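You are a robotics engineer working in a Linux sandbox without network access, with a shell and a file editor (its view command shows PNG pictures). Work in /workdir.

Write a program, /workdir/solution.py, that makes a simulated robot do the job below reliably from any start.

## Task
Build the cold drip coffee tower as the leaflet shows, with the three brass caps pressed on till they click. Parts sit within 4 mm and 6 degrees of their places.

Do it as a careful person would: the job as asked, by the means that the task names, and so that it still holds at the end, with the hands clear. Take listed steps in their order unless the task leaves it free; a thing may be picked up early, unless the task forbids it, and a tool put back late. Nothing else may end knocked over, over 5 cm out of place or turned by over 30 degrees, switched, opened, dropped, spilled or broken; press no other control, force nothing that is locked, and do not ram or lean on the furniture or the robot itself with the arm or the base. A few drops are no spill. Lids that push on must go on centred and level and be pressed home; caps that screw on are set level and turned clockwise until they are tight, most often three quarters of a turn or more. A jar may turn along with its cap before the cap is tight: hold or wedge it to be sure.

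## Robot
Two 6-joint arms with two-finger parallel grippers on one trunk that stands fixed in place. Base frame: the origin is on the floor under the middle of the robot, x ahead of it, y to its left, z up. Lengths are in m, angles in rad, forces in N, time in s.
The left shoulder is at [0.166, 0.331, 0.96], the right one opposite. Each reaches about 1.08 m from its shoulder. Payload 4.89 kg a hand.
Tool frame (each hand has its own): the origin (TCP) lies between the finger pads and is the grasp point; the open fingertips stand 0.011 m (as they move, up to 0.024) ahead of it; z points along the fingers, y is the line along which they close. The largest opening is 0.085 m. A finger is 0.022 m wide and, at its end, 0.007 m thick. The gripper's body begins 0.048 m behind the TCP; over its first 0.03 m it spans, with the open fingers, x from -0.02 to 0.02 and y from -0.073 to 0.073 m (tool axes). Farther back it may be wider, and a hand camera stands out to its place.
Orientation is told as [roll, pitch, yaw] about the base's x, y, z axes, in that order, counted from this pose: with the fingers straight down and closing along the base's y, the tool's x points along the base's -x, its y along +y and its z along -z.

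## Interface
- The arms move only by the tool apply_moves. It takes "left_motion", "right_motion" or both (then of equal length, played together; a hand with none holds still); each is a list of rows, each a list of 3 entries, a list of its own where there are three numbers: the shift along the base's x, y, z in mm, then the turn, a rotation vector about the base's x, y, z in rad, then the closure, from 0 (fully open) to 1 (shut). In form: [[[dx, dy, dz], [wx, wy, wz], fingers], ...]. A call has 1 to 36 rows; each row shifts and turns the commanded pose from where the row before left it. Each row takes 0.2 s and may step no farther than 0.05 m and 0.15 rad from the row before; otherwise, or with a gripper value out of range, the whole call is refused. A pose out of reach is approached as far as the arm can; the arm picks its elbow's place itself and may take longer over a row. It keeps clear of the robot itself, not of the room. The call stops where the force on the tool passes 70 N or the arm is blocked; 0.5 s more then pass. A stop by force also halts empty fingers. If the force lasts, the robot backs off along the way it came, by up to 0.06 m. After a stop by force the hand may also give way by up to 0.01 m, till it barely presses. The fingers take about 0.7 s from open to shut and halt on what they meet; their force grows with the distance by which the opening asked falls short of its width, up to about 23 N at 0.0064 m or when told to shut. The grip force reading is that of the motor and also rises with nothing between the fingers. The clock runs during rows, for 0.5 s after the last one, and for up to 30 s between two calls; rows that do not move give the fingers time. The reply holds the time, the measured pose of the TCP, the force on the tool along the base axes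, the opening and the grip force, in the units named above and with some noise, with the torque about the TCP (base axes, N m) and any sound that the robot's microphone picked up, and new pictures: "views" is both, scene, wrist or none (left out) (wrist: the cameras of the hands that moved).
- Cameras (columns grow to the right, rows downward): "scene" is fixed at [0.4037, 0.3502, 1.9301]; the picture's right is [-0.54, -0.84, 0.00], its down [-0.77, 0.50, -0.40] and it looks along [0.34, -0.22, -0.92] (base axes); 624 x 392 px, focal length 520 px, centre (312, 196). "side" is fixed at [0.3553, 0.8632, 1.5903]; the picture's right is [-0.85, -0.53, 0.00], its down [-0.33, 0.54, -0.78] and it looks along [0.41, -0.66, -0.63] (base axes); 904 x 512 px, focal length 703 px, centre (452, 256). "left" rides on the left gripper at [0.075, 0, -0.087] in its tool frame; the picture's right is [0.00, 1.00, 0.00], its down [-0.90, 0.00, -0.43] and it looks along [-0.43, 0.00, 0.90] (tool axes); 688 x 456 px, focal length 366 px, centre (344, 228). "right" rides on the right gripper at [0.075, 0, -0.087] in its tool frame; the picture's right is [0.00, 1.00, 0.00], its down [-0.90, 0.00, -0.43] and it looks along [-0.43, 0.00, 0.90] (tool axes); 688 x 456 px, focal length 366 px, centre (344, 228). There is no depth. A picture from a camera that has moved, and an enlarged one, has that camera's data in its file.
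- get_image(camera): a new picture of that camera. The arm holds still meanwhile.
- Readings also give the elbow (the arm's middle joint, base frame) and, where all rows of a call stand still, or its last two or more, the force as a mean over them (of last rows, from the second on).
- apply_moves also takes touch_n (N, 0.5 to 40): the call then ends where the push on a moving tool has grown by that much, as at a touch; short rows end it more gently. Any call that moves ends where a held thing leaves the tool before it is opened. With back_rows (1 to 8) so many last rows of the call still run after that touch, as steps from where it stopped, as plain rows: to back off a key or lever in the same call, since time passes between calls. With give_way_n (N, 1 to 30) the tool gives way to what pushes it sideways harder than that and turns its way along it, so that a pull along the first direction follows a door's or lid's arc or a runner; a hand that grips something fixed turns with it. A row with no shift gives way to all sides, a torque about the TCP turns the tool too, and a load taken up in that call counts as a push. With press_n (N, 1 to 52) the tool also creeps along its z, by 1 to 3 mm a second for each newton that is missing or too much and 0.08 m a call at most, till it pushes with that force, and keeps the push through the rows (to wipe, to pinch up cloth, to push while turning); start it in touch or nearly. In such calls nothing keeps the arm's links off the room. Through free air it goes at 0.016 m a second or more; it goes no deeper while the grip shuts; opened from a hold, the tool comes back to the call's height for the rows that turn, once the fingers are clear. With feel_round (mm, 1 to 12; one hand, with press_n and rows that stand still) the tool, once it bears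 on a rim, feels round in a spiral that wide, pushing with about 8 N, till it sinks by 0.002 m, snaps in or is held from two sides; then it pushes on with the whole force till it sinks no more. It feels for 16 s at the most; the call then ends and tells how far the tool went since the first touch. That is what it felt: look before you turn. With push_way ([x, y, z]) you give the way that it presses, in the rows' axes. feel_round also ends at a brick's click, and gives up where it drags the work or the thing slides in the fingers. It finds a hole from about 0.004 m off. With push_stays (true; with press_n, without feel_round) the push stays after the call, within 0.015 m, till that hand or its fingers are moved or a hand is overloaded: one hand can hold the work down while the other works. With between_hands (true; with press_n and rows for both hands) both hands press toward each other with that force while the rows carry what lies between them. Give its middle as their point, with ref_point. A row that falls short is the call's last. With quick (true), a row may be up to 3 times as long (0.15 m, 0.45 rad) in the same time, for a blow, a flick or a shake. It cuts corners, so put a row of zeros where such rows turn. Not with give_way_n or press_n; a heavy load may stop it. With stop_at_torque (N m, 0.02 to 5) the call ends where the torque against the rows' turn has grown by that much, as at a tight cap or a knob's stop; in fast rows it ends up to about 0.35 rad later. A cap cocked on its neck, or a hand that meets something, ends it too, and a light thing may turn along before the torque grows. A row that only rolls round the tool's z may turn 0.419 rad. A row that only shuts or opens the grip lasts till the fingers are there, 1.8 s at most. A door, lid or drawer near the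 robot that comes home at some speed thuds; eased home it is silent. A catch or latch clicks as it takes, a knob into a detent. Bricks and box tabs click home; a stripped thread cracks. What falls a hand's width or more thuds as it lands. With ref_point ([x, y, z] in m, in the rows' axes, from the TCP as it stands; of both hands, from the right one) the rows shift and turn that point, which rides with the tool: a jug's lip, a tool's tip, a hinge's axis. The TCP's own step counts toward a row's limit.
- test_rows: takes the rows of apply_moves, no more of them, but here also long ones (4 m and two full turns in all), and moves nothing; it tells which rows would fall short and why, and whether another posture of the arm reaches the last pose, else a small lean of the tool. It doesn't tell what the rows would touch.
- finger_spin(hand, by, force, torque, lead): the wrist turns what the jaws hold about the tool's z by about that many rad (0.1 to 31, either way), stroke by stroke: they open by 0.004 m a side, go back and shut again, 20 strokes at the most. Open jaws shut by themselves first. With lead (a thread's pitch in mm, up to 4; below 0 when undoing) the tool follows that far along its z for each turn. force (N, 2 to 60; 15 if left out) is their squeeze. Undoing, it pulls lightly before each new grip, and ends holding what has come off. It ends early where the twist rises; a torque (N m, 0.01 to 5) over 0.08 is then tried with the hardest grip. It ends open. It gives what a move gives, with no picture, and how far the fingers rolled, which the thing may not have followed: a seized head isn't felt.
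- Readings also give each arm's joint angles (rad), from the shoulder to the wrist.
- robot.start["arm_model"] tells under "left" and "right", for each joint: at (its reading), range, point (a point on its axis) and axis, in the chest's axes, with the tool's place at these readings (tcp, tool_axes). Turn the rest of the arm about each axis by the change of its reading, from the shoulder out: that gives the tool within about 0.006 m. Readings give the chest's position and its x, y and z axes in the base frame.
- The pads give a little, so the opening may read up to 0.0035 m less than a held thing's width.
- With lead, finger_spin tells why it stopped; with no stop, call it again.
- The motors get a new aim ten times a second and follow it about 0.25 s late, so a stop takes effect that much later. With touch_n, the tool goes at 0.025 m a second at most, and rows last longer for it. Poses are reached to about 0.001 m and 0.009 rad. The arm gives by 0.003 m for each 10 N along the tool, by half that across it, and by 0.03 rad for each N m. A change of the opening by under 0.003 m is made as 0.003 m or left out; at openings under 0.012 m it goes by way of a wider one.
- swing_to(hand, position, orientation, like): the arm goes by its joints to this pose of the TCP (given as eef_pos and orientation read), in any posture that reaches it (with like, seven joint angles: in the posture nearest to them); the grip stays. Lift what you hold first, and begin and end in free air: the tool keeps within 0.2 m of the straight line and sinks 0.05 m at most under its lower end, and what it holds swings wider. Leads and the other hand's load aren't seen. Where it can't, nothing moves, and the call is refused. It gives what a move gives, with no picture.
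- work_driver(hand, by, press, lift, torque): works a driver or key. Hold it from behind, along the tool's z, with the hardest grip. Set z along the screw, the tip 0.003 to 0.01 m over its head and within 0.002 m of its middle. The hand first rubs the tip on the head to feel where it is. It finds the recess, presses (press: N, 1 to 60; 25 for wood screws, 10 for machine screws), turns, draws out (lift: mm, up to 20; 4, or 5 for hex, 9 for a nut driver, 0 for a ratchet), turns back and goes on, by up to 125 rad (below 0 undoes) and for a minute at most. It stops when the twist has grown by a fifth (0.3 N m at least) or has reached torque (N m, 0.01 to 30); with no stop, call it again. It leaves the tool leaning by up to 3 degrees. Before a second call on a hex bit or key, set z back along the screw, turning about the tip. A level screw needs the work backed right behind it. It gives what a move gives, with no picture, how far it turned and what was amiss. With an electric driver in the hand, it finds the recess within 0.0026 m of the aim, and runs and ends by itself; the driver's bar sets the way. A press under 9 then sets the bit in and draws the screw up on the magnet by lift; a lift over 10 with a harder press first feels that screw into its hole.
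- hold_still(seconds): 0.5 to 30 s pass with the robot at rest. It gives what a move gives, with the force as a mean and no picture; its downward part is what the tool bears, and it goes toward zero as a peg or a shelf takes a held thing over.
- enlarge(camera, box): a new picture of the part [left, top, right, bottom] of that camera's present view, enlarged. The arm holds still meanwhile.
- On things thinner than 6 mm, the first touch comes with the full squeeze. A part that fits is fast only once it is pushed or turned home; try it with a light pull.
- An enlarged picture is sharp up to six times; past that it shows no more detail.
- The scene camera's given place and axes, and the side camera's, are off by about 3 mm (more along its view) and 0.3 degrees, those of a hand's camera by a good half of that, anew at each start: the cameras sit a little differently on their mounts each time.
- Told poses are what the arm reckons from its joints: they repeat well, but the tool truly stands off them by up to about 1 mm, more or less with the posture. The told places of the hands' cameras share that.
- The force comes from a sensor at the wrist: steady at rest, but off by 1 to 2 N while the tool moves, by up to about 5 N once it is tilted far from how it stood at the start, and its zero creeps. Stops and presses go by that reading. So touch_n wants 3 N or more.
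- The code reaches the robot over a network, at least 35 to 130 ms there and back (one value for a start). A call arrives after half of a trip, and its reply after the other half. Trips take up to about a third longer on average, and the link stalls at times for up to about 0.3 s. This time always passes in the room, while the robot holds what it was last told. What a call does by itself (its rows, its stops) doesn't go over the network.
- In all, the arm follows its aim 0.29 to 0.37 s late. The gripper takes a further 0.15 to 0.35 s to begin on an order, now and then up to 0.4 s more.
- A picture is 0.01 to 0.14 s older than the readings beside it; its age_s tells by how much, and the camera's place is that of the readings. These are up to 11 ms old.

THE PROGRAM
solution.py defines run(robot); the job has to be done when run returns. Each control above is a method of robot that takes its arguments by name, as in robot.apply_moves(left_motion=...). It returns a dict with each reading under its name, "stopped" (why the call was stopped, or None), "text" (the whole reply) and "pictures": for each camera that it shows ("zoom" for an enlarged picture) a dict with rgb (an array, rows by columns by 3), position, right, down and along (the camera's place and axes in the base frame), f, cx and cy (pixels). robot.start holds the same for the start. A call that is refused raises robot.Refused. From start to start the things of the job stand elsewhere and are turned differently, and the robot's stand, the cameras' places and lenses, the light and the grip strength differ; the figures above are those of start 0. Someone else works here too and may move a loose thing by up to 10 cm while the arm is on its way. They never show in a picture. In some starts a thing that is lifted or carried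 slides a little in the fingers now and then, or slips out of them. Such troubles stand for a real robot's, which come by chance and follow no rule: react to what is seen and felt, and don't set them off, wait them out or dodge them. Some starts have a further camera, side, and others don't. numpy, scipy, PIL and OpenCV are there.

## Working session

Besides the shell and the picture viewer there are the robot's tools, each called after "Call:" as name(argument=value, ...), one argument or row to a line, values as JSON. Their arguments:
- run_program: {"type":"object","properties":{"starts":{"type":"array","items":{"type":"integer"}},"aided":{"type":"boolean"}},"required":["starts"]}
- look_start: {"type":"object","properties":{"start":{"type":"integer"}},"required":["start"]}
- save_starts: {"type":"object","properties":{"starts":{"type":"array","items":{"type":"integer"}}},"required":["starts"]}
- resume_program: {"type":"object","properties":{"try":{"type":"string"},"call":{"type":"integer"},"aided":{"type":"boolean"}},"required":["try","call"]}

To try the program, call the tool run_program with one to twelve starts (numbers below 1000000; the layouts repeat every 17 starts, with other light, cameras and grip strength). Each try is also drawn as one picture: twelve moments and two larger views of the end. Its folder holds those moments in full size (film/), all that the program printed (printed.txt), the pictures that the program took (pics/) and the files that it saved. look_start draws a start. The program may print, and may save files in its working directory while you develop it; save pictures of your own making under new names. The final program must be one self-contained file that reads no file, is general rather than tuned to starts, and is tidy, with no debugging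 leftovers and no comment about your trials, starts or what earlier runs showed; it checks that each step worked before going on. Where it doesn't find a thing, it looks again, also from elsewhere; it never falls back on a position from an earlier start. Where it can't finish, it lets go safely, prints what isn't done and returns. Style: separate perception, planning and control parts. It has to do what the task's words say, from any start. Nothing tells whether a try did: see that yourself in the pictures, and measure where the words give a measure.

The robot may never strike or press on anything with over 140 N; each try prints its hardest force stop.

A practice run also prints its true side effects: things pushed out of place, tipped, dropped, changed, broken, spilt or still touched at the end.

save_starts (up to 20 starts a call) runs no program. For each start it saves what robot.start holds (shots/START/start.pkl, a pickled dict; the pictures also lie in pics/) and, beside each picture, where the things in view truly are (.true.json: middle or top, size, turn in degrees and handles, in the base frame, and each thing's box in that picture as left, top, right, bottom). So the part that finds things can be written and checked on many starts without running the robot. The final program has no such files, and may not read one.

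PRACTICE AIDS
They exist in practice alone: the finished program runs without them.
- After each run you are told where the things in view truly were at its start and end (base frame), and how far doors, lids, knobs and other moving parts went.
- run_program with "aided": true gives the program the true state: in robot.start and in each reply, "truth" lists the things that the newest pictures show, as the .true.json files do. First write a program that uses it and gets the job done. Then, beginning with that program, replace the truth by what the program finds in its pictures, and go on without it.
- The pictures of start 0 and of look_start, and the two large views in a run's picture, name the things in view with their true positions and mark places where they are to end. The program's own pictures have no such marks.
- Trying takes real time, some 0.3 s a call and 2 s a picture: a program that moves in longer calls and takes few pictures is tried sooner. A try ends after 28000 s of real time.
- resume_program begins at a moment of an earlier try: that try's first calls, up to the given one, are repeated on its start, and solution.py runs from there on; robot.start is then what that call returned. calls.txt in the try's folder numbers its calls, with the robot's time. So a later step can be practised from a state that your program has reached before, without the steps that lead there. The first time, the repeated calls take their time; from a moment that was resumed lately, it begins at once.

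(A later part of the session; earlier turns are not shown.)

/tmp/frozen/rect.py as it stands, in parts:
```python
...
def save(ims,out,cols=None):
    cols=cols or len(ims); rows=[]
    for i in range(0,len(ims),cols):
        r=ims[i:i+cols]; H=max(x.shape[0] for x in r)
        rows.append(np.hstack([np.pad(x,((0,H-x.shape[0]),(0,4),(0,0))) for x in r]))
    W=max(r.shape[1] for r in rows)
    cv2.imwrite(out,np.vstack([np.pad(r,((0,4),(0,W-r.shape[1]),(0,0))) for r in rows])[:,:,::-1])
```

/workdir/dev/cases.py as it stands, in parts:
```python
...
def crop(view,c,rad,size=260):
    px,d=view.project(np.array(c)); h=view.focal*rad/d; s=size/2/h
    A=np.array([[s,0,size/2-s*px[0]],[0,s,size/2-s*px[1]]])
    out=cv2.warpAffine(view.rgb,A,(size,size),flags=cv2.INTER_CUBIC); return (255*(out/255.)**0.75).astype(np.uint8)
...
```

Call:
run_program(
  starts=[37,38,39,40,41,42,43,44,45,46,47,48],
)

```text
start 37: the program ran to its end; ended at 1016 s after 371 calls; force stops 0; side effects: none; picture: runs/027_start37/film.png
truly, at the start (base frame, m): tower base middle [0.853, 0.08, 0.757], turned -90.0 degrees; long post middle [0.775, 0.54, 0.831], turned -90.0 degrees; short post middle [0.775, 0.48, 0.816], turned -90.0 degrees; long post middle [0.835, 0.54, 0.831], turned -90.0 degrees; short post middle [0.835, 0.48, 0.816], turned -90.0 degrees; long post middle [0.895, 0.54, 0.831], turned -90.0 degrees; short post middle [0.895, 0.48, 0.816], turned -90.0 degrees; tower plate middle [0.75, 0.32, 0.771], turned -90.0 degrees; tower plate middle [0.96, 0.32, 0.771], turned 90.0 degrees; carafe middle [0.675, 0.089, 0.781], turned 117.0 degrees; drip funnel middle [0.95, -0.3, 0.808], turned -90.0 degrees; coffee chamber middle [0.813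, -0.408, 0.78], turned 86.0 degrees; filter sieve middle [0.714, -0.11, 0.771], turned -178.0 degrees; drip spreader middle [0.714, -0.41, 0.752], turned 60.0 degrees; water globe middle [0.95, -0.115, 0.833], turned -90.0 degrees; globe stopper middle [0.683, -0.321, 0.749], turned -81.0 degrees
truly, at the end (base frame, m): tower base middle [0.853, 0.08, 0.757], turned -90.0 degrees; long post middle [0.925, 0.079, 0.841], turned -120.0 degrees; short post middle [0.925, 0.079, 0.973], turned -121.0 degrees; long post middle [0.787, 0.151, 0.841], turned -70.0 degrees; short post middle [0.788, 0.15, 0.973], turned -115.0 degrees; long post middle [0.786, 0.01, 0.841], turned -80.0 degrees; short post middle [0.786, 0.01, 0.973], turned -124.0 degrees; tower plate middle [0.852, 0.08, 0.901], turned -91.0 degrees; tower plate middle [0.852, 0.079, 1.018], turned -90.0 degrees; carafe middle [0.853, 0.08, 0.801], turned 117.0 degrees; drip funnel middle [0.853, 0.08, 0.836], turned -36.0 degrees; coffee chamber middle [0.852, 0.08, 0.902], turned 127.0 degrees; filter sieve middle [0.852, 0.08, 0.923], turned -163.0 degrees; drip spreader middle [0.852, 0.08, 0.959], turned 100.0 degrees; water globe middle [0.852, 0.079, 1.051], turned -75.0 degrees; globe stopper middle [0.853, 0.079, 1.113], turned -51.0 degrees
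Setback: the right hand didn't arrive (stopped in row 5 (right hand): the held thing left the tool; the commanded pose is now the measured one)
built 19 t=1016

start 38: the program ran to its end; ended at 911 s after 349 calls; force stops 0; side effects: none; picture: runs/027_start38/film.png
truly, at the start (base frame, m): tower base middle [0.886, 0.042, 0.757], turned 7.0 degrees; long post middle [0.775, 0.49, 0.831], turned -90.0 degrees; short post middle [0.775, 0.43, 0.816], turned -90.0 degrees; long post middle [0.835, 0.49, 0.831], turned -90.0 degrees; short post middle [0.835, 0.43, 0.816], turned -90.0 degrees; long post middle [0.895, 0.49, 0.831], turned -90.0 degrees; short post middle [0.895, 0.43, 0.816], turned -90.0 degrees; tower plate middle [0.75, 0.27, 0.771], turned -90.0 degrees; tower plate middle [0.96, 0.27, 0.771], turned 90.0 degrees; carafe middle [0.707, -0.193, 0.781], turned -23.0 degrees; drip funnel middle [0.95, -0.35, 0.808], turned -90.0 degrees; coffee chamber middle [0.95, -0.265, 0.801], turned -90.0 degrees; filter sieve middle [1.028, -0.441, 0.771], turned 91.0 degrees; drip spreader middle [0.835, -0.422, 0.752], turned 51.0 degrees; water globe middle [0.95, -0.165, 0.833], turned -90.0 degrees; globe stopper middle [0.81, -0.268, 0.749], turned -27.0 degrees
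truly, at the end (base frame, m): tower base middle [0.886, 0.042, 0.757], turned 7.0 degrees; long post middle [0.964, -0.015, 0.841], turned -110.0 degrees; short post middle [0.964, -0.015, 0.973], turned -125.0 degrees; long post middle [0.877, 0.114, 0.841], turned -70.0 degrees; short post middle [0.877, 0.114, 0.973], turned -115.0 degrees; long post middle [0.825, -0.033, 0.841], turned -79.0 degrees; short post middle [0.824, -0.032, 0.973], turned -125.0 degrees; tower plate middle [0.886, 0.042, 0.901], turned 7.0 degrees; tower plate middle [0.886, 0.042, 1.018], turned 7.0 degrees; carafe middle [0.887, 0.042, 0.801], turned -8.0 degrees; drip funnel middle [0.887, 0.042, 0.836], turned -11.0 degrees; coffee chamber middle [0.887, 0.042, 0.902], turned -100.0 degrees; filter sieve middle [0.887, 0.042, 0.923], turned 110.0 degrees; drip spreader middle [0.887, 0.043, 0.959], turned 91.0 degrees; water globe middle [0.886, 0.042, 1.051], turned -65.0 degrees; globe stopper middle [0.885, 0.042, 1.113], turned -7.0 degrees
built 19 t=910

start 39: the program ran to its end; ended at 1178 s after 429 calls; force stops 0; side effects: none; picture: runs/027_start39/film.png
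truly, at the start (base frame, m): tower base middle [0.88, 0.05, 0.757], turned -82.0 degrees; long post middle [0.775, 0.49, 0.831], turned -90.0 degrees; short post middle [0.775, 0.43, 0.816], turned -90.0 degrees; long post middle [0.835, 0.49, 0.831], turned -90.0 degrees; short post middle [0.835, 0.43, 0.816], turned -90.0 degrees; long post middle [0.895, 0.49, 0.831], turned -90.0 degrees; short post middle [0.895, 0.43, 0.816], turned -90.0 degrees; tower plate middle [0.75, 0.27, 0.771], turned -90.0 degrees; tower plate middle [0.96, 0.27, 0.771], turned 90.0 degrees; carafe middle [0.833, -0.134, 0.781], turned 49.0 degrees; drip funnel middle [0.95, -0.35, 0.808], turned -90.0 degrees; coffee chamber middle [0.95, -0.265, 0.801], turned -90.0 degrees; filter sieve middle [0.828, -0.258, 0.771], turned -88.0 degrees; drip spreader middle [1.024, -0.397, 0.752], turned 41.0 degrees; water globe middle [0.95, -0.165, 0.833], turned -90.0 degrees; globe stopper middle [0.684, -0.248, 0.749], turned -7.0 degrees
truly, at the end (base frame, m): tower base middle [0.88, 0.05, 0.757], turned -82.0 degrees; long post middle [0.952, 0.061, 0.841], turned -119.0 degrees; short post middle [0.952, 0.061, 0.973], turned -120.0 degrees; long post middle [0.824, -0.029, 0.841], turned -80.0 degrees; short post middle [0.824, -0.029, 0.973], turned -125.0 degrees; long post middle [0.804, 0.11, 0.841], turned -75.0 degrees; short post middle [0.804, 0.11, 0.973], turned -120.0 degrees; tower plate middle [0.879, 0.05, 0.901], turned -81.0 degrees; tower plate middle [0.88, 0.049, 1.018], turned -82.0 degrees; carafe middle [0.88, 0.05, 0.801], turned 63.0 degrees; drip funnel middle [0.88, 0.05, 0.836], turned -10.0 degrees; coffee chamber middle [0.879, 0.05, 0.902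], turned -100.0 degrees; filter sieve middle [0.879, 0.051, 0.923], turned -67.0 degrees; drip spreader middle [0.879, 0.05, 0.959], turned 87.0 degrees; water globe middle [0.881, 0.049, 1.051], turned -75.0 degrees; globe stopper middle [0.881, 0.049, 1.113], turned 18.0 degrees
Setback: the left hand didn't arrive (stopped in row 19 (left hand): the held thing left the tool; the commanded pose is now the measured one)
Setback: the right hand didn't arrive (stopped in row 7 (right hand): the held thing left the tool; the commanded pose is now the measured one)
built 19 t=1178

start 40: the program ran to its end; ended at 1124 s after 417 calls; force stops 0; side effects: none; picture: runs/027_start40/film.png
truly, at the start (base frame, m): tower base middle [0.849, -0.039, 0.757], turned -83.0 degrees; long post middle [0.775, 0.44, 0.831], turned -90.0 degrees; short post middle [0.775, 0.38, 0.816], turned -90.0 degrees; long post middle [0.835, 0.44, 0.831], turned -90.0 degrees; short post middle [0.835, 0.38, 0.816], turned -90.0 degrees; long post middle [0.895, 0.44, 0.831], turned -90.0 degrees; short post middle [0.895, 0.38, 0.816], turned -90.0 degrees; tower plate middle [0.75, 0.22, 0.771], turned -90.0 degrees; tower plate middle [0.96, 0.22, 0.771], turned 90.0 degrees; carafe middle [0.858, -0.518, 0.781], turned 77.0 degrees; drip funnel middle [0.95, -0.4, 0.808], turned -90.0 degrees; coffee chamber middle [0.85, -0.402, 0.78], turned 24.0 degrees; filter sieve middle [0.752, -0.277, 0.771], turned -79.0 degrees; drip spreader middle [0.652, -0.226, 0.752], turned -166.0 degrees; water globe middle [0.95, -0.215, 0.833], turned -90.0 degrees; globe stopper middle [0.722, -0.386, 0.749], turned -155.0 degrees
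truly, at the end (base frame, m): tower base middle [0.849, -0.039, 0.757], turned -83.0 degrees; long post middle [0.922, -0.031, 0.841], turned -121.0 degrees; short post middle [0.921, -0.031, 0.973], turned -124.0 degrees; long post middle [0.792, -0.117, 0.841], turned -90.0 degrees; short post middle [0.792, -0.117, 0.973], turned -120.0 degrees; long post middle [0.776, 0.022, 0.841], turned -80.0 degrees; short post middle [0.776, 0.022, 0.973], turned -110.0 degrees; tower plate middle [0.849, -0.04, 0.901], turned -83.0 degrees; tower plate middle [0.849, -0.039, 1.018], turned -83.0 degrees; carafe middle [0.85, -0.04, 0.801], turned 107.0 degrees; drip funnel middle [0.851, -0.04, 0.836], turned -45.0 degrees; coffee chamber middle [0.85, -0.04, 0.902], turned 50.0 degrees; filter sieve middle [0.852, -0.04, 0.923], turned -66.0 degrees; drip spreader middle [0.852, -0.039, 0.959], turned -160.0 degrees; water globe middle [0.849, -0.04, 1.051], turned -75.0 degrees; globe stopper middle [0.848, -0.04, 1.113], turned -122.0 degrees
Setback: the right hand didn't arrive (stopped in row 8 (right hand): the held thing left the tool; the commanded pose is now the measured one)
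built 19 t=1124

start 41: the program ran to its end; ended at 1265 s after 456 calls; force stops 0; side effects: none; picture: runs/027_start41/film.png
truly, at the start (base frame, m): tower base middle [0.873, -0.066, 0.757], turned -75.0 degrees; long post middle [0.775, 0.39, 0.831], turned -90.0 degrees; short post middle [0.775, 0.33, 0.816], turned -90.0 degrees; long post middle [0.835, 0.39, 0.831], turned -90.0 degrees; short post middle [0.835, 0.33, 0.816], turned -90.0 degrees; long post middle [0.895, 0.39, 0.831], turned -90.0 degrees; short post middle [0.895, 0.33, 0.816], turned -90.0 degrees; tower plate middle [0.75, 0.17, 0.771], turned -90.0 degrees; tower plate middle [0.96, 0.17, 0.771], turned 90.0 degrees; carafe middle [0.839, -0.286, 0.781], turned -114.0 degrees; drip funnel middle [0.95, -0.45, 0.808], turned -90.0 degrees; coffee chamber middle [1.07, -0.444, 0.78], turned 18.0 degrees; filter sieve middle [0.831, -0.475, 0.771], turned 170.0 degrees; drip spreader middle [0.837, -0.57, 0.752], turned 34.0 degrees; water globe middle [0.95, -0.265, 0.833], turned -90.0 degrees; globe stopper middle [0.633, -0.366, 0.749], turned -141.0 degrees
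truly, at the end (base frame, m): tower base middle [0.873, -0.066, 0.757], turned -75.0 degrees; long post middle [0.944, -0.047, 0.841], turned -132.0 degrees; short post middle [0.944, -0.048, 0.973], turned -150.0 degrees; long post middle [0.828, -0.151, 0.841], turned -87.0 degrees; short post middle [0.828, -0.151, 0.973], turned -120.0 degrees; long post middle [0.791, -0.016, 0.841], turned -79.0 degrees; short post middle [0.791, -0.016, 0.973], turned -110.0 degrees; tower plate middle [0.873, -0.067, 0.901], turned -75.0 degrees; tower plate middle [0.874, -0.066, 1.018], turned -75.0 degrees; carafe middle [0.874, -0.066, 0.801], turned -81.0 degrees; drip funnel middle [0.874, -0.065, 0.836], turned -45.0 degrees; coffee chamber middle [0.873, -0.066, 0.902], turned 48.0 degrees; filter sieve middle [0.874, -0.065, 0.923], turned -159.0 degrees; drip spreader middle [0.874, -0.065, 0.959], turned 69.0 degrees; water globe middle [0.874, -0.066, 1.051], turned -75.0 degrees; globe stopper middle [0.874, -0.066, 1.113], turned -107.0 degrees
Setback: the right hand didn't arrive (stopped in row 12 (right hand): the held thing left the tool; the commanded pose is now the measured one)
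Setback: no way to get at the plate
Setback: no way to get at the plate
Setback: the short post isn't in its place
built 19 t=1265

start 42: the program ran to its end; ended at 1047 s after 384 calls; force stops 0; side effects: none; picture: runs/027_start42/film.png
truly, at the start (base frame, m): tower base middle [0.858, 0.055, 0.757], turned -97.0 degrees; long post middle [0.775, 0.49, 0.831], turned -90.0 degrees; short post middle [0.775, 0.43, 0.816], turned -90.0 degrees; long post middle [0.835, 0.49, 0.831], turned -90.0 degrees; short post middle [0.835, 0.43, 0.816], turned -90.0 degrees; long post middle [0.895, 0.49, 0.831], turned -90.0 degrees; short post middle [0.895, 0.43, 0.816], turned -90.0 degrees; tower plate middle [0.75, 0.27, 0.771], turned -90.0 degrees; tower plate middle [0.96, 0.27, 0.771], turned 90.0 degrees; carafe middle [0.806, -0.237, 0.781], turned -65.0 degrees; drip funnel middle [0.95, -0.35, 0.808], turned -90.0 degrees; coffee chamber middle [0.95, -0.265, 0.801], turned -90.0 degrees; filter sieve middle [0.931, -0.478, 0.771], turned -131.0 degrees; drip spreader middle [0.682, -0.307, 0.752], turned 56.0 degrees; water globe middle [0.95, -0.165, 0.833], turned -90.0 degrees; globe stopper middle [0.827, -0.364, 0.749], turned 142.0 degrees
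truly, at the end (base frame, m): tower base middle [0.858, 0.055, 0.757], turned -97.0 degrees; long post middle [0.931, 0.047, 0.841], turned -120.0 degrees; short post middle [0.93, 0.047, 0.973], turned -120.0 degrees; long post middle [0.801, 0.133, 0.841], turned -70.0 degrees; short post middle [0.801, 0.133, 0.973], turned -115.0 degrees; long post middle [0.784, -0.007, 0.841], turned -80.0 degrees; short post middle [0.784, -0.007, 0.973], turned -116.0 degrees; tower plate middle [0.858, 0.055, 0.901], turned -97.0 degrees; tower plate middle [0.858, 0.055, 1.018], turned -97.0 degrees; carafe middle [0.858, 0.056, 0.801], turned -40.0 degrees; drip funnel middle [0.858, 0.055, 0.836], turned -35.0 degrees; coffee chamber middle [0.858, 0.056, 0.902], turned -95.0 degrees; filter sieve middle [0.857, 0.056, 0.923], turned 179.0 degrees; drip spreader middle [0.857, 0.056, 0.959], turned 86.0 degrees; water globe middle [0.858, 0.056, 1.051], turned -80.0 degrees; globe stopper middle [0.857, 0.056, 1.113], turned 172.0 degrees
Setback: the left hand didn't arrive (stopped in row 12 (left hand): the held thing left the tool; the commanded pose is now the measured one)
built 19 t=1047

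start 43: the program ran to its end; ended at 1382 s after 518 calls; force stops 0; side effects: none; picture: runs/027_start43/film.png
truly, at the start (base frame, m): tower base middle [0.886, 0.03, 0.757], turned -155.0 degrees; long post middle [0.775, 0.49, 0.831], turned -90.0 degrees; short post middle [0.775, 0.43, 0.816], turned -90.0 degrees; long post middle [0.835, 0.49, 0.831], turned -90.0 degrees; short post middle [0.835, 0.43, 0.816], turned -90.0 degrees; long post middle [0.895, 0.49, 0.831], turned -90.0 degrees; short post middle [0.895, 0.43, 0.816], turned -90.0 degrees; tower plate middle [0.75, 0.27, 0.771], turned -90.0 degrees; tower plate middle [0.96, 0.27, 0.771], turned 90.0 degrees; carafe middle [0.67, 0.036, 0.781], turned 99.0 degrees; drip funnel middle [0.95, -0.35, 0.808], turned -90.0 degrees; coffee chamber middle [1.098, -0.429, 0.78], turned 31.0 degrees; filter sieve middle [0.81, -0.39, 0.771], turned -45.0 degrees; drip spreader middle [0.747, -0.163, 0.752], turned 124.0 degrees; water globe middle [0.95, -0.165, 0.833], turned -90.0 degrees; globe stopper middle [0.71, -0.322, 0.749], turned 151.0 degrees
truly, at the end (base frame, m): tower base middle [0.886, 0.03, 0.757], turned -155.0 degrees; long post middle [0.921, 0.119, 0.841], turned -85.0 degrees; short post middle [0.921, 0.119, 0.973], turned -114.0 degrees; long post middle [0.917, -0.037, 0.841], turned -125.0 degrees; short post middle [0.917, -0.037, 0.973], turned -124.0 degrees; long post middle [0.794, 0.06, 0.841], turned -75.0 degrees; short post middle [0.793, 0.06, 0.973], turned -119.0 degrees; tower plate middle [0.885, 0.03, 0.901], turned -155.0 degrees; tower plate middle [0.885, 0.03, 1.018], turned -155.0 degrees; carafe middle [0.888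, 0.029, 0.801], turned 98.0 degrees; drip funnel middle [0.888, 0.029, 0.836], turned -40.0 degrees; coffee chamber middle [0.886, 0.03, 0.902], turned 35.0 degrees; filter sieve middle [0.887, 0.03, 0.923], turned -11.0 degrees; drip spreader middle [0.888, 0.03, 0.959], turned 137.0 degrees; water globe middle [0.885, 0.029, 1.051], turned -80.0 degrees; globe stopper middle [0.886, 0.029, 1.113], turned -180.0 degrees
Setback: the tower isn't where it was
Setback: the tower isn't where it was
Setback: the plate isn't between the fingers
built 19 t=1382

start 44: the program ran to its end; ended at 943 s after 361 calls; force stops 0; side effects: none; picture: runs/027_start44/film.png
truly, at the start (base frame, m): tower base middle [0.833, 0.019, 0.757], turned -90.0 degrees; long post middle [0.775, 0.49, 0.831], turned -90.0 degrees; short post middle [0.775, 0.43, 0.816], turned -90.0 degrees; long post middle [0.835, 0.49, 0.831], turned -90.0 degrees; short post middle [0.835, 0.43, 0.816], turned -90.0 degrees; long post middle [0.895, 0.49, 0.831], turned -90.0 degrees; short post middle [0.895, 0.43, 0.816], turned -90.0 degrees; tower plate middle [0.75, 0.27, 0.771], turned -90.0 degrees; tower plate middle [0.96, 0.27, 0.771], turned 90.0 degrees; carafe middle [0.787, -0.236, 0.781], turned 168.0 degrees; drip funnel middle [0.95, -0.35, 0.808], turned -90.0 degrees; coffee chamber middle [0.675, -0.239, 0.78], turned -6.0 degrees; filter sieve middle [0.782, -0.386, 0.771], turned 93.0 degrees; drip spreader middle [0.687, -0.376, 0.752], turned 137.0 degrees; water globe middle [0.95, -0.165, 0.833], turned -90.0 degrees; globe stopper middle [0.674, -0.048, 0.749], turned -47.0 degrees
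truly, at the end (base frame, m): tower base middle [0.833, 0.019, 0.757], turned -90.0 degrees; long post middle [0.905, 0.019, 0.841], turned -120.0 degrees; short post middle [0.905, 0.019, 0.973], turned -120.0 degrees; long post middle [0.767, 0.089, 0.841], turned -74.0 degrees; short post middle [0.767, 0.089, 0.973], turned -120.0 degrees; long post middle [0.766, -0.051, 0.841], turned -85.0 degrees; short post middle [0.766, -0.051, 0.973], turned -130.0 degrees; tower plate middle [0.833, 0.019, 0.901], turned -91.0 degrees; tower plate middle [0.832, 0.02, 1.018], turned -90.0 degrees; carafe middle [0.833, 0.019, 0.801], turned -171.0 degrees; drip funnel middle [0.832, 0.02, 0.836], turned -40.0 degrees; coffee chamber middle [0.833, 0.02, 0.902], turned 19.0 degrees; filter sieve middle [0.833, 0.02, 0.923], turned 127.0 degrees; drip spreader middle [0.834, 0.02, 0.959], turned 172.0 degrees; water globe middle [0.833, 0.02, 1.051], turned -86.0 degrees; globe stopper middle [0.832, 0.02, 1.113], turned -37.0 degrees
built 19 t=943

start 45: the program ran to its end; ended at 816 s after 182 calls; force stops 0; side effects: drip long on the floor; picture: runs/027_start45/film.png
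truly, at the start (base frame, m): tower base middle [0.835, 0.035, 0.757], turned -165.0 degrees; long post middle [0.775, 0.49, 0.831], turned -90.0 degrees; short post middle [0.775, 0.43, 0.816], turned -90.0 degrees; long post middle [0.835, 0.49, 0.831], turned -90.0 degrees; short post middle [0.835, 0.43, 0.816], turned -90.0 degrees; long post middle [0.895, 0.49, 0.831], turned -90.0 degrees; short post middle [0.895, 0.43, 0.816], turned -90.0 degrees; tower plate middle [0.75, 0.27, 0.771], turned -90.0 degrees; tower plate middle [0.96, 0.27, 0.771], turned 90.0 degrees; carafe middle [0.786, -0.153, 0.781], turned 160.0 degrees; drip funnel middle [0.95, -0.35, 0.808], turned -90.0 degrees; coffee chamber middle [0.681, -0.296, 0.78], turned -25.0 degrees; filter sieve middle [0.797, -0.32, 0.771], turned -89.0 degrees; drip spreader middle [0.848, -0.438, 0.752], turned 130.0 degrees; water globe middle [0.95, -0.165, 0.833], turned -90.0 degrees; globe stopper middle [0.713, -0.444, 0.749], turned -169.0 degrees
truly, at the end (base frame, m): tower base middle [0.835, 0.035, 0.757], turned -165.0 degrees; long post middle [0.886, 0.116, 0.841], turned -100.0 degrees; short post middle [0.775, 0.43, 0.816], turned -90.0 degrees; long post middle [0.704, 0.688, 0.012], turned 155.0 degrees; short post middle [0.835, 0.43, 0.816], turned -90.0 degrees; long post middle [0.895, 0.49, 0.831], turned -90.0 degrees; short post middle [0.895, 0.43, 0.816], turned -90.0 degrees; tower plate middle [0.75, 0.27, 0.771], turned -90.0 degrees; tower plate middle [0.96, 0.27, 0.771], turned 90.0 degrees; carafe middle [0.836, 0.034, 0.801], turned 175.0 degrees; drip funnel middle [0.836, 0.034, 0.836], turned -40.0 degrees; coffee chamber middle [0.681, -0.296,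 0.78], turned -25.0 degrees; filter sieve middle [0.797, -0.32, 0.771], turned -89.0 degrees; drip spreader middle [0.848, -0.438, 0.752], turned 130.0 degrees; water globe middle [0.95, -0.165, 0.833], turned -90.0 degrees; globe stopper middle [0.713, -0.444, 0.749], turned -169.0 degrees
Setback: the left hand didn't arrive (stopped in row 8 (left hand): the held thing left the tool; the commanded pose is now the measured one)
Giving up: the long post is nowhere to be seen.  Not done: long post 2, long post 1, lower plate, chamber, sieve, spreader, short post 0, short post 2, short post 1, upper plate, cap 0, cap 2, cap 1, globe, stopper, needle.
built 3 t=816

start 46: the program ran to its end; ended at 1037 s after 387 calls; force stops 0; side effects: none; picture: runs/027_start46/film.png
truly, at the start (base frame, m): tower base middle [0.86, 0.021, 0.757], turned -85.0 degrees; long post middle [0.775, 0.49, 0.831], turned -90.0 degrees; short post middle [0.775, 0.43, 0.816], turned -90.0 degrees; long post middle [0.835, 0.49, 0.831], turned -90.0 degrees; short post middle [0.835, 0.43, 0.816], turned -90.0 degrees; long post middle [0.895, 0.49, 0.831], turned -90.0 degrees; short post middle [0.895, 0.43, 0.816], turned -90.0 degrees; tower plate middle [0.75, 0.27, 0.771], turned -90.0 degrees; tower plate middle [0.96, 0.27, 0.771], turned 90.0 degrees; carafe middle [0.69, -0.272, 0.781], turned -18.0 degrees; drip funnel middle [0.95, -0.35, 0.808], turned -90.0 degrees; coffee chamber middle [0.95, -0.265, 0.801], turned -90.0 degrees; filter sieve middle [0.874, -0.448, 0.771], turned 157.0 degrees; drip spreader middle [0.78, -0.146, 0.752], turned 88.0 degrees; water globe middle [0.95, -0.165, 0.833], turned -90.0 degrees; globe stopper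 middle [0.667, -0.088, 0.749], turned 45.0 degrees
truly, at the end (base frame, m): tower base middle [0.86, 0.021, 0.757], turned -85.0 degrees; long post middle [0.933, 0.028, 0.841], turned -120.0 degrees; short post middle [0.933, 0.028, 0.973], turned -122.0 degrees; long post middle [0.802, -0.055, 0.841], turned -84.0 degrees; short post middle [0.802, -0.055, 0.973], turned -130.0 degrees; long post middle [0.789, 0.085, 0.841], turned -74.0 degrees; short post middle [0.789, 0.085, 0.973], turned -119.0 degrees; tower plate middle [0.86, 0.022, 0.901], turned -85.0 degrees; tower plate middle [0.86, 0.021, 1.018], turned -85.0 degrees; carafe middle [0.862, 0.021, 0.801], turned 2.0 degrees; drip funnel middle [0.861, 0.021, 0.836], turned -41.0 degrees; coffee chamber middle [0.861, 0.022, 0.902], turned -100.0 degrees; filter sieve middle [0.862, 0.022, 0.923], turned -177.0 degrees; drip spreader middle [0.862, 0.023, 0.959], turned 94.0 degrees; water globe middle [0.861, 0.022, 1.051], turned -70.0 degrees; globe stopper middle [0.86, 0.021, 1.113], turned 50.0 degrees
built 19 t=1037

start 47: the program ran to its end; ended at 1207 s after 440 calls; force stops 0; side effects: none; picture: runs/027_start47/film.png
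truly, at the start (base frame, m): tower base middle [0.795, -0.021, 0.757], turned -178.0 degrees; long post middle [0.775, 0.44, 0.831], turned -90.0 degrees; short post middle [0.775, 0.38, 0.816], turned -90.0 degrees; long post middle [0.835, 0.44, 0.831], turned -90.0 degrees; short post middle [0.835, 0.38, 0.816], turned -90.0 degrees; long post middle [0.895, 0.44, 0.831], turned -90.0 degrees; short post middle [0.895, 0.38, 0.816], turned -90.0 degrees; tower plate middle [0.75, 0.22, 0.771], turned -90.0 degrees; tower plate middle [0.96, 0.22, 0.771], turned 90.0 degrees; carafe middle [0.793, -0.194, 0.781], turned 92.0 degrees; drip funnel middle [0.95, -0.4, 0.808], turned -90.0 degrees; coffee chamber middle [0.852, -0.352, 0.78], turned 15.0 degrees; filter sieve middle [0.815, -0.45, 0.771], turned -74.0 degrees; drip spreader middle [0.726, -0.314, 0.752], turned -67.0 degrees; water globe middle [0.95, -0.215, 0.833], turned -90.0 degrees; globe stopper middle [1.039, -0.462, 0.749], turned -4.0 degrees
truly, at the end (base frame, m): tower base middle [0.795, -0.021, 0.757], turned -178.0 degrees; long post middle [0.863, 0.047, 0.841], turned -105.0 degrees; short post middle [0.863, 0.047, 0.973], turned -119.0 degrees; long post middle [0.797, -0.094, 0.841], turned -65.0 degrees; short post middle [0.796, -0.094, 0.973], turned -115.0 degrees; long post middle [0.723, 0.043, 0.841], turned -80.0 degrees; short post middle [0.724, 0.043, 0.973], turned -110.0 degrees; tower plate middle [0.795, -0.021, 0.901], turned -179.0 degrees; tower plate middle [0.795, -0.022, 1.018], turned -179.0 degrees; carafe middle [0.797, -0.021, 0.801], turned 101.0 degrees; drip funnel middle [0.797, -0.02, 0.836], turned -49.0 degrees; coffee chamber middle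 [0.794, -0.021, 0.902], turned 35.0 degrees; filter sieve middle [0.793, -0.02, 0.923], turned -38.0 degrees; drip spreader middle [0.793, -0.021, 0.959], turned -48.0 degrees; water globe middle [0.795, -0.022, 1.051], turned -71.0 degrees; globe stopper middle [0.795, -0.023, 1.113], turned 34.0 degrees
Setback: the right hand didn't arrive (stopped in row 7 (right hand): the held thing left the tool; the commanded pose is now the measured one)
Setback: the right hand didn't arrive (stopped in row 24 (right hand): the held thing left the tool; the commanded pose is now the measured one)
Setback: the stopper isn't between the fingers
built 19 t=1206

start 48: the program ran to its end; ended at 1077 s after 414 calls; force stops 0; side effects: none; picture: runs/027_start48/film.png
truly, at the start (base frame, m): tower base middle [0.868, 0.044, 0.757], turned -100.0 degrees; long post middle [0.775, 0.49, 0.831], turned -90.0 degrees; short post middle [0.775, 0.43, 0.816], turned -90.0 degrees; long post middle [0.835, 0.49, 0.831], turned -90.0 degrees; short post middle [0.835, 0.43, 0.816], turned -90.0 degrees; long post middle [0.895, 0.49, 0.831], turned -90.0 degrees; short post middle [0.895, 0.43, 0.816], turned -90.0 degrees; tower plate middle [0.75, 0.27, 0.771], turned -90.0 degrees; tower plate middle [0.96, 0.27, 0.771], turned 90.0 degrees; carafe middle [0.68, 0.036, 0.781], turned -172.0 degrees; drip funnel middle [0.95, -0.35, 0.808], turned -90.0 degrees; coffee chamber middle [0.95, -0.265, 0.801], turned -90.0 degrees; filter sieve middle [0.689, -0.112, 0.771], turned 110.0 degrees; drip spreader middle [0.844, -0.203, 0.752], turned 21.0 degrees; water globe middle [0.95, -0.165, 0.833], turned -90.0 degrees; globe stopper middle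 [0.692, -0.228, 0.749], turned -117.0 degrees
truly, at the end (base frame, m): tower base middle [0.868, 0.044, 0.757], turned -100.0 degrees; long post middle [0.939, 0.032, 0.841], turned -123.0 degrees; short post middle [0.939, 0.032, 0.973], turned -120.0 degrees; long post middle [0.815, 0.125, 0.841], turned -70.0 degrees; short post middle [0.815, 0.125, 0.973], turned -114.0 degrees; long post middle [0.791, -0.013, 0.841], turned -79.0 degrees; short post middle [0.791, -0.013, 0.973], turned -124.0 degrees; tower plate middle [0.868, 0.044, 0.901], turned -100.0 degrees; tower plate middle [0.868, 0.044, 1.018], turned -100.0 degrees; carafe middle [0.869, 0.044, 0.801], turned -172.0 degrees; drip funnel middle [0.869, 0.044, 0.836], turned -36.0 degrees; coffee chamber middle [0.869, 0.044, 0.902], turned -114.0 degrees; filter sieve middle [0.867, 0.045, 0.923], turned 124.0 degrees; drip spreader middle [0.867, 0.045, 0.959], turned 41.0 degrees; water globe middle [0.869, 0.044, 1.051], turned -66.0 degrees; globe stopper middle [0.869, 0.045, 1.113], turned -106.0 degrees
Setback: the right hand didn't arrive (None)
Setback: the right hand didn't arrive (None)
built 19 t=1077
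```

```bash
cd /workdir; cp -r src /tmp/src_027; for s in 37 38 39 40 41 42 43 44 45 46 47 48; do echo "== $s snaps $(grep -c snap runs/027_start$s/log.txt) $(tail -1 runs/027_start$s/log.txt)"; awk '/^STEP/{st=$2" "$3" "$4} /!!|SEARCH|thud|righting/{print "  ["st"]", $0}' runs/027_start$s/log.txt | cut -c1-230; done
```

```text
== 37 snaps 3 END #371 t=1016 real=2182 cpu=125
  [cap 2 #238]   !! #247 the right hand didn't arrive (stopped in row 5 (right hand): the held thing left the tool; the commanded pose is now the measured one)
  [cap 2 #238]   SEARCH 253 cap from [650.6 -46.1 747.7] looks 2 cpu 10 found [(array([632.8, -82.6, 750.9]), 90)] truth []
== 38 snaps 3 END #349 t=910 real=2128 cpu=119
== 39 snaps 3 END #429 t=1178 real=2453 cpu=150
  [stopper #339 t=898]     #350 t=930 {} | stopped in row 19 (left hand): the held thing left the tool {'heard': 'thud'} F [-0.3, 1.1, 0.1] z 1090.4
  [stopper #339 t=898]   !! #350 the left hand didn't arrive (stopped in row 19 (left hand): the held thing left the tool; the commanded pose is now the measured one)
  [stopper #339 t=898]   SEARCH 356 stopper from [828.7 -78.9 762.5] looks 2 cpu 14 found [(array([822.1, -98.6, 749.2]), 0)] truth []
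  [stopper #363 t=974]   !! #374 the right hand didn't arrive (stopped in row 7 (right hand): the held thing left the tool; the commanded pose is now the measured one)
  [stopper #363 t=974]   SEARCH 380 stopper from [ 831.7 -207.7  749.5] looks 2 cpu 13 found [(array([ 822. , -159.7,  749.4]), 0)] truth []
== 40 snaps 3 END #417 t=1124 real=2373 cpu=162
  [cap 0 #320]     #330 t=889 {} | stopped in row 8 (right hand): the held thing left the tool {'heard': 'thud'} F [0.3, -0.7, 0.8] z 945.7
  [cap 0 #320]   !! #330 the right hand didn't arrive (stopped in row 8 (right hand): the held thing left the tool; the commanded pose is now the measured one)
  [cap 0 #320]   SEARCH 337 cap from [712.9  80.9 757.9] looks 2 cpu 9 found [(array([917.9, 141. , 750.7]), 90)] truth []
== 41 snaps 3 END #456 t=1265 real=2563 cpu=213
  [carafe #16 t=23]   !! #27 the right hand didn't arrive (stopped in row 12 (right hand): the held thing left the tool; the commanded pose is now the measured one)
  [carafe #16 t=23]   SEARCH 33 carafe from [ 868.7 -140.6  804.9] looks 2 cpu 18 found [(array([ 858. , -208.6,  780.7]), 0)] truth []
  [upper plate #271]   !! #271 no way to get at the plate
  [upper plate #271]   SEARCH 271 plate from [959.6 170.4 746. ] looks 2 cpu 11 found [(array([959.8, 169.6, 769.5]), 0)] truth []
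  [upper plate #276]   !! #276 no way to get at the plate
  [upper plate #276]   SEARCH 276 plate from [959.8 169.6 746. ] looks 2 cpu 11 found [(array([959.8, 169.7, 769.8]), 0)] truth []
  [upper plate #276]   !! #286 the short post isn't in its place
  [upper plate #276]   SEARCH 286 short post from [937.8 -45.  972. ] looks 2 cpu 12 found [(array([928.6, -40.9, 972.9]), 0)] truth []
== 42 snaps 3 END #384 t=1047 real=2368 cpu=146
  [short post 1]     #211 t=562 {} | stopped in row 12 (left hand): the held thing left the tool {'heard': 'thud'} F [-0.1, -0.1, -3.3] z 956.7
  [short post 1]   !! #211 the left hand didn't arrive (stopped in row 12 (left hand): the held thing left the tool; the commanded pose is now the measured one)
  [short post 1]   SEARCH 218 short post from [897.4 333.3 842.9] looks 2 cpu 13 found [(array([897.7, 384.9, 806. ]), 0)] truth []
== 43 snaps 3 END #518 t=1382 real=2741 cpu=156
  [upper plate #223]   !! #251 the tower isn't where it was
  [upper plate #273]   !! #321 the tower isn't where it was
  [upper plate #341]   !! #346 the plate isn't between the fingers
  [upper plate #341]   SEARCH 347 plate from [955.6 270.4 771. ] looks 2 cpu 10 found [(array([956.2, 269.9, 770.8]), 0)] truth []
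== 44 snaps 3 END #361 t=943 real=2034 cpu=103
== 45 snaps 0 END #182 t=816 real=1646 cpu=361
  [long post 2]     #79 t=225 {} | stopped in row 8 (left hand): the held thing left the tool {'heard': 'thud'} F [-0.9, 2.2, -1.4] z 1010.7
  [long post 2]   !! #79 the left hand didn't arrive (stopped in row 8 (left hand): the held thing left the tool; the commanded pose is now the measured one)
  [long post 2]     #80 t=226 {} |  {'heard': 'thud'} F [-0.7, 2.2, -1.7] z 1010.7
  [long post 2]   SEARCH 86 long post from [802.6 479.9 831. ] looks 40 cpu 296 found [] truth []
== 46 snaps 3 END #387 t=1037 real=2224 cpu=105
== 47 snaps 3 END #440 t=1206 real=2447 cpu=170
  [cap 2 #268]   !! #277 the right hand didn't arrive (stopped in row 7 (right hand): the held thing left the tool; the commanded pose is now the measured one)
  [cap 2 #268]   SEARCH 284 cap from [ 714.9 -220.4  751.1] looks 2 cpu 11 found [(array([ 674.9, -219.5,  751. ]), 90)] truth []
  [cap 2 #292]     #303 t=821 {} | stopped in row 24 (right hand): the held thing left the tool {'heard': 'thud'} F [0.2, 1.1, -1.0] z 1041.1
  [cap 2 #292]   !! #303 the right hand didn't arrive (stopped in row 24 (right hand): the held thing left the tool; the commanded pose is now the measured one)
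  [cap 2 #292]   SEARCH 309 cap from [ 760.9 -168.2  757. ] looks 4 cpu 19 found [(array([ 845.9, -386.2,  751. ]), 90)] truth []
  [stopper #388 t=1059]   !! #394 the stopper isn't between the fingers
  [stopper #388 t=1059]   SEARCH 395 stopper from [1038.7 -461.7  749.5] looks 2 cpu 12 found [(array([1039.2, -461.4,  749.6]), 0)] truth []
== 48 snaps 3 END #414 t=1077 real=2412 cpu=112
  [cap 0 #277]   !! #292 the right hand didn't arrive (None)
  [cap 0 #277]   !! #294 the right hand didn't arrive (None)
```

```bash
cd /workdir; ls runs/027_start37/film | head -20; python - <<'E'
from PIL import Image
im=Image.open('runs/027_start37/film.png'); print(im.size)
E
```

```text
00_0s.png
01_22s.png
02_80s.png
03_104s.png
04_139s.png
05_233s.png
06_311s.png
07_439s.png
08_546s.png
09_679s.png
10_936s.png
11_1016s.png
(1280, 1000)
```

```bash
cd /workdir; cat > dev/ends.py <<'E'
"""sheet of each try's last wrist picture (the final look at the tower)"""
import sys,glob
from PIL import Image,ImageDraw
tiles=[]
for d in sorted(glob.glob(f'/workdir/runs/{sys.argv[1]}_start*'),key=lambda d:int(d.split('start')[1])):
    im=Image.open(d+'/film.png'); W,H=im.size
    t=im.crop((0,H-402,W//2,H)).resize((480,300)) if len(sys.argv)>2 else Image.open(max((f for f in glob.glob(d+'/pics/*.png') if 'left' in f or 'right' in f),key=lambda f:int(f.split('/')[-1].split('_')[0]))).rotate(180).resize((453,300))
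    ImageDraw.Draw(t).text((4,4),d.split('start')[1],fill='yellow'); tiles.append(t)
w,h=tiles[0].size; M=Image.new('RGB',(4*w,-(-len(tiles)//4)*h))
for i,t in enumerate(tiles): M.paste(t,(i%4*w,i//4*h))
M.save('/tmp/v.png')
E
python dev/ends.py 027
```

```text
(no output)
```

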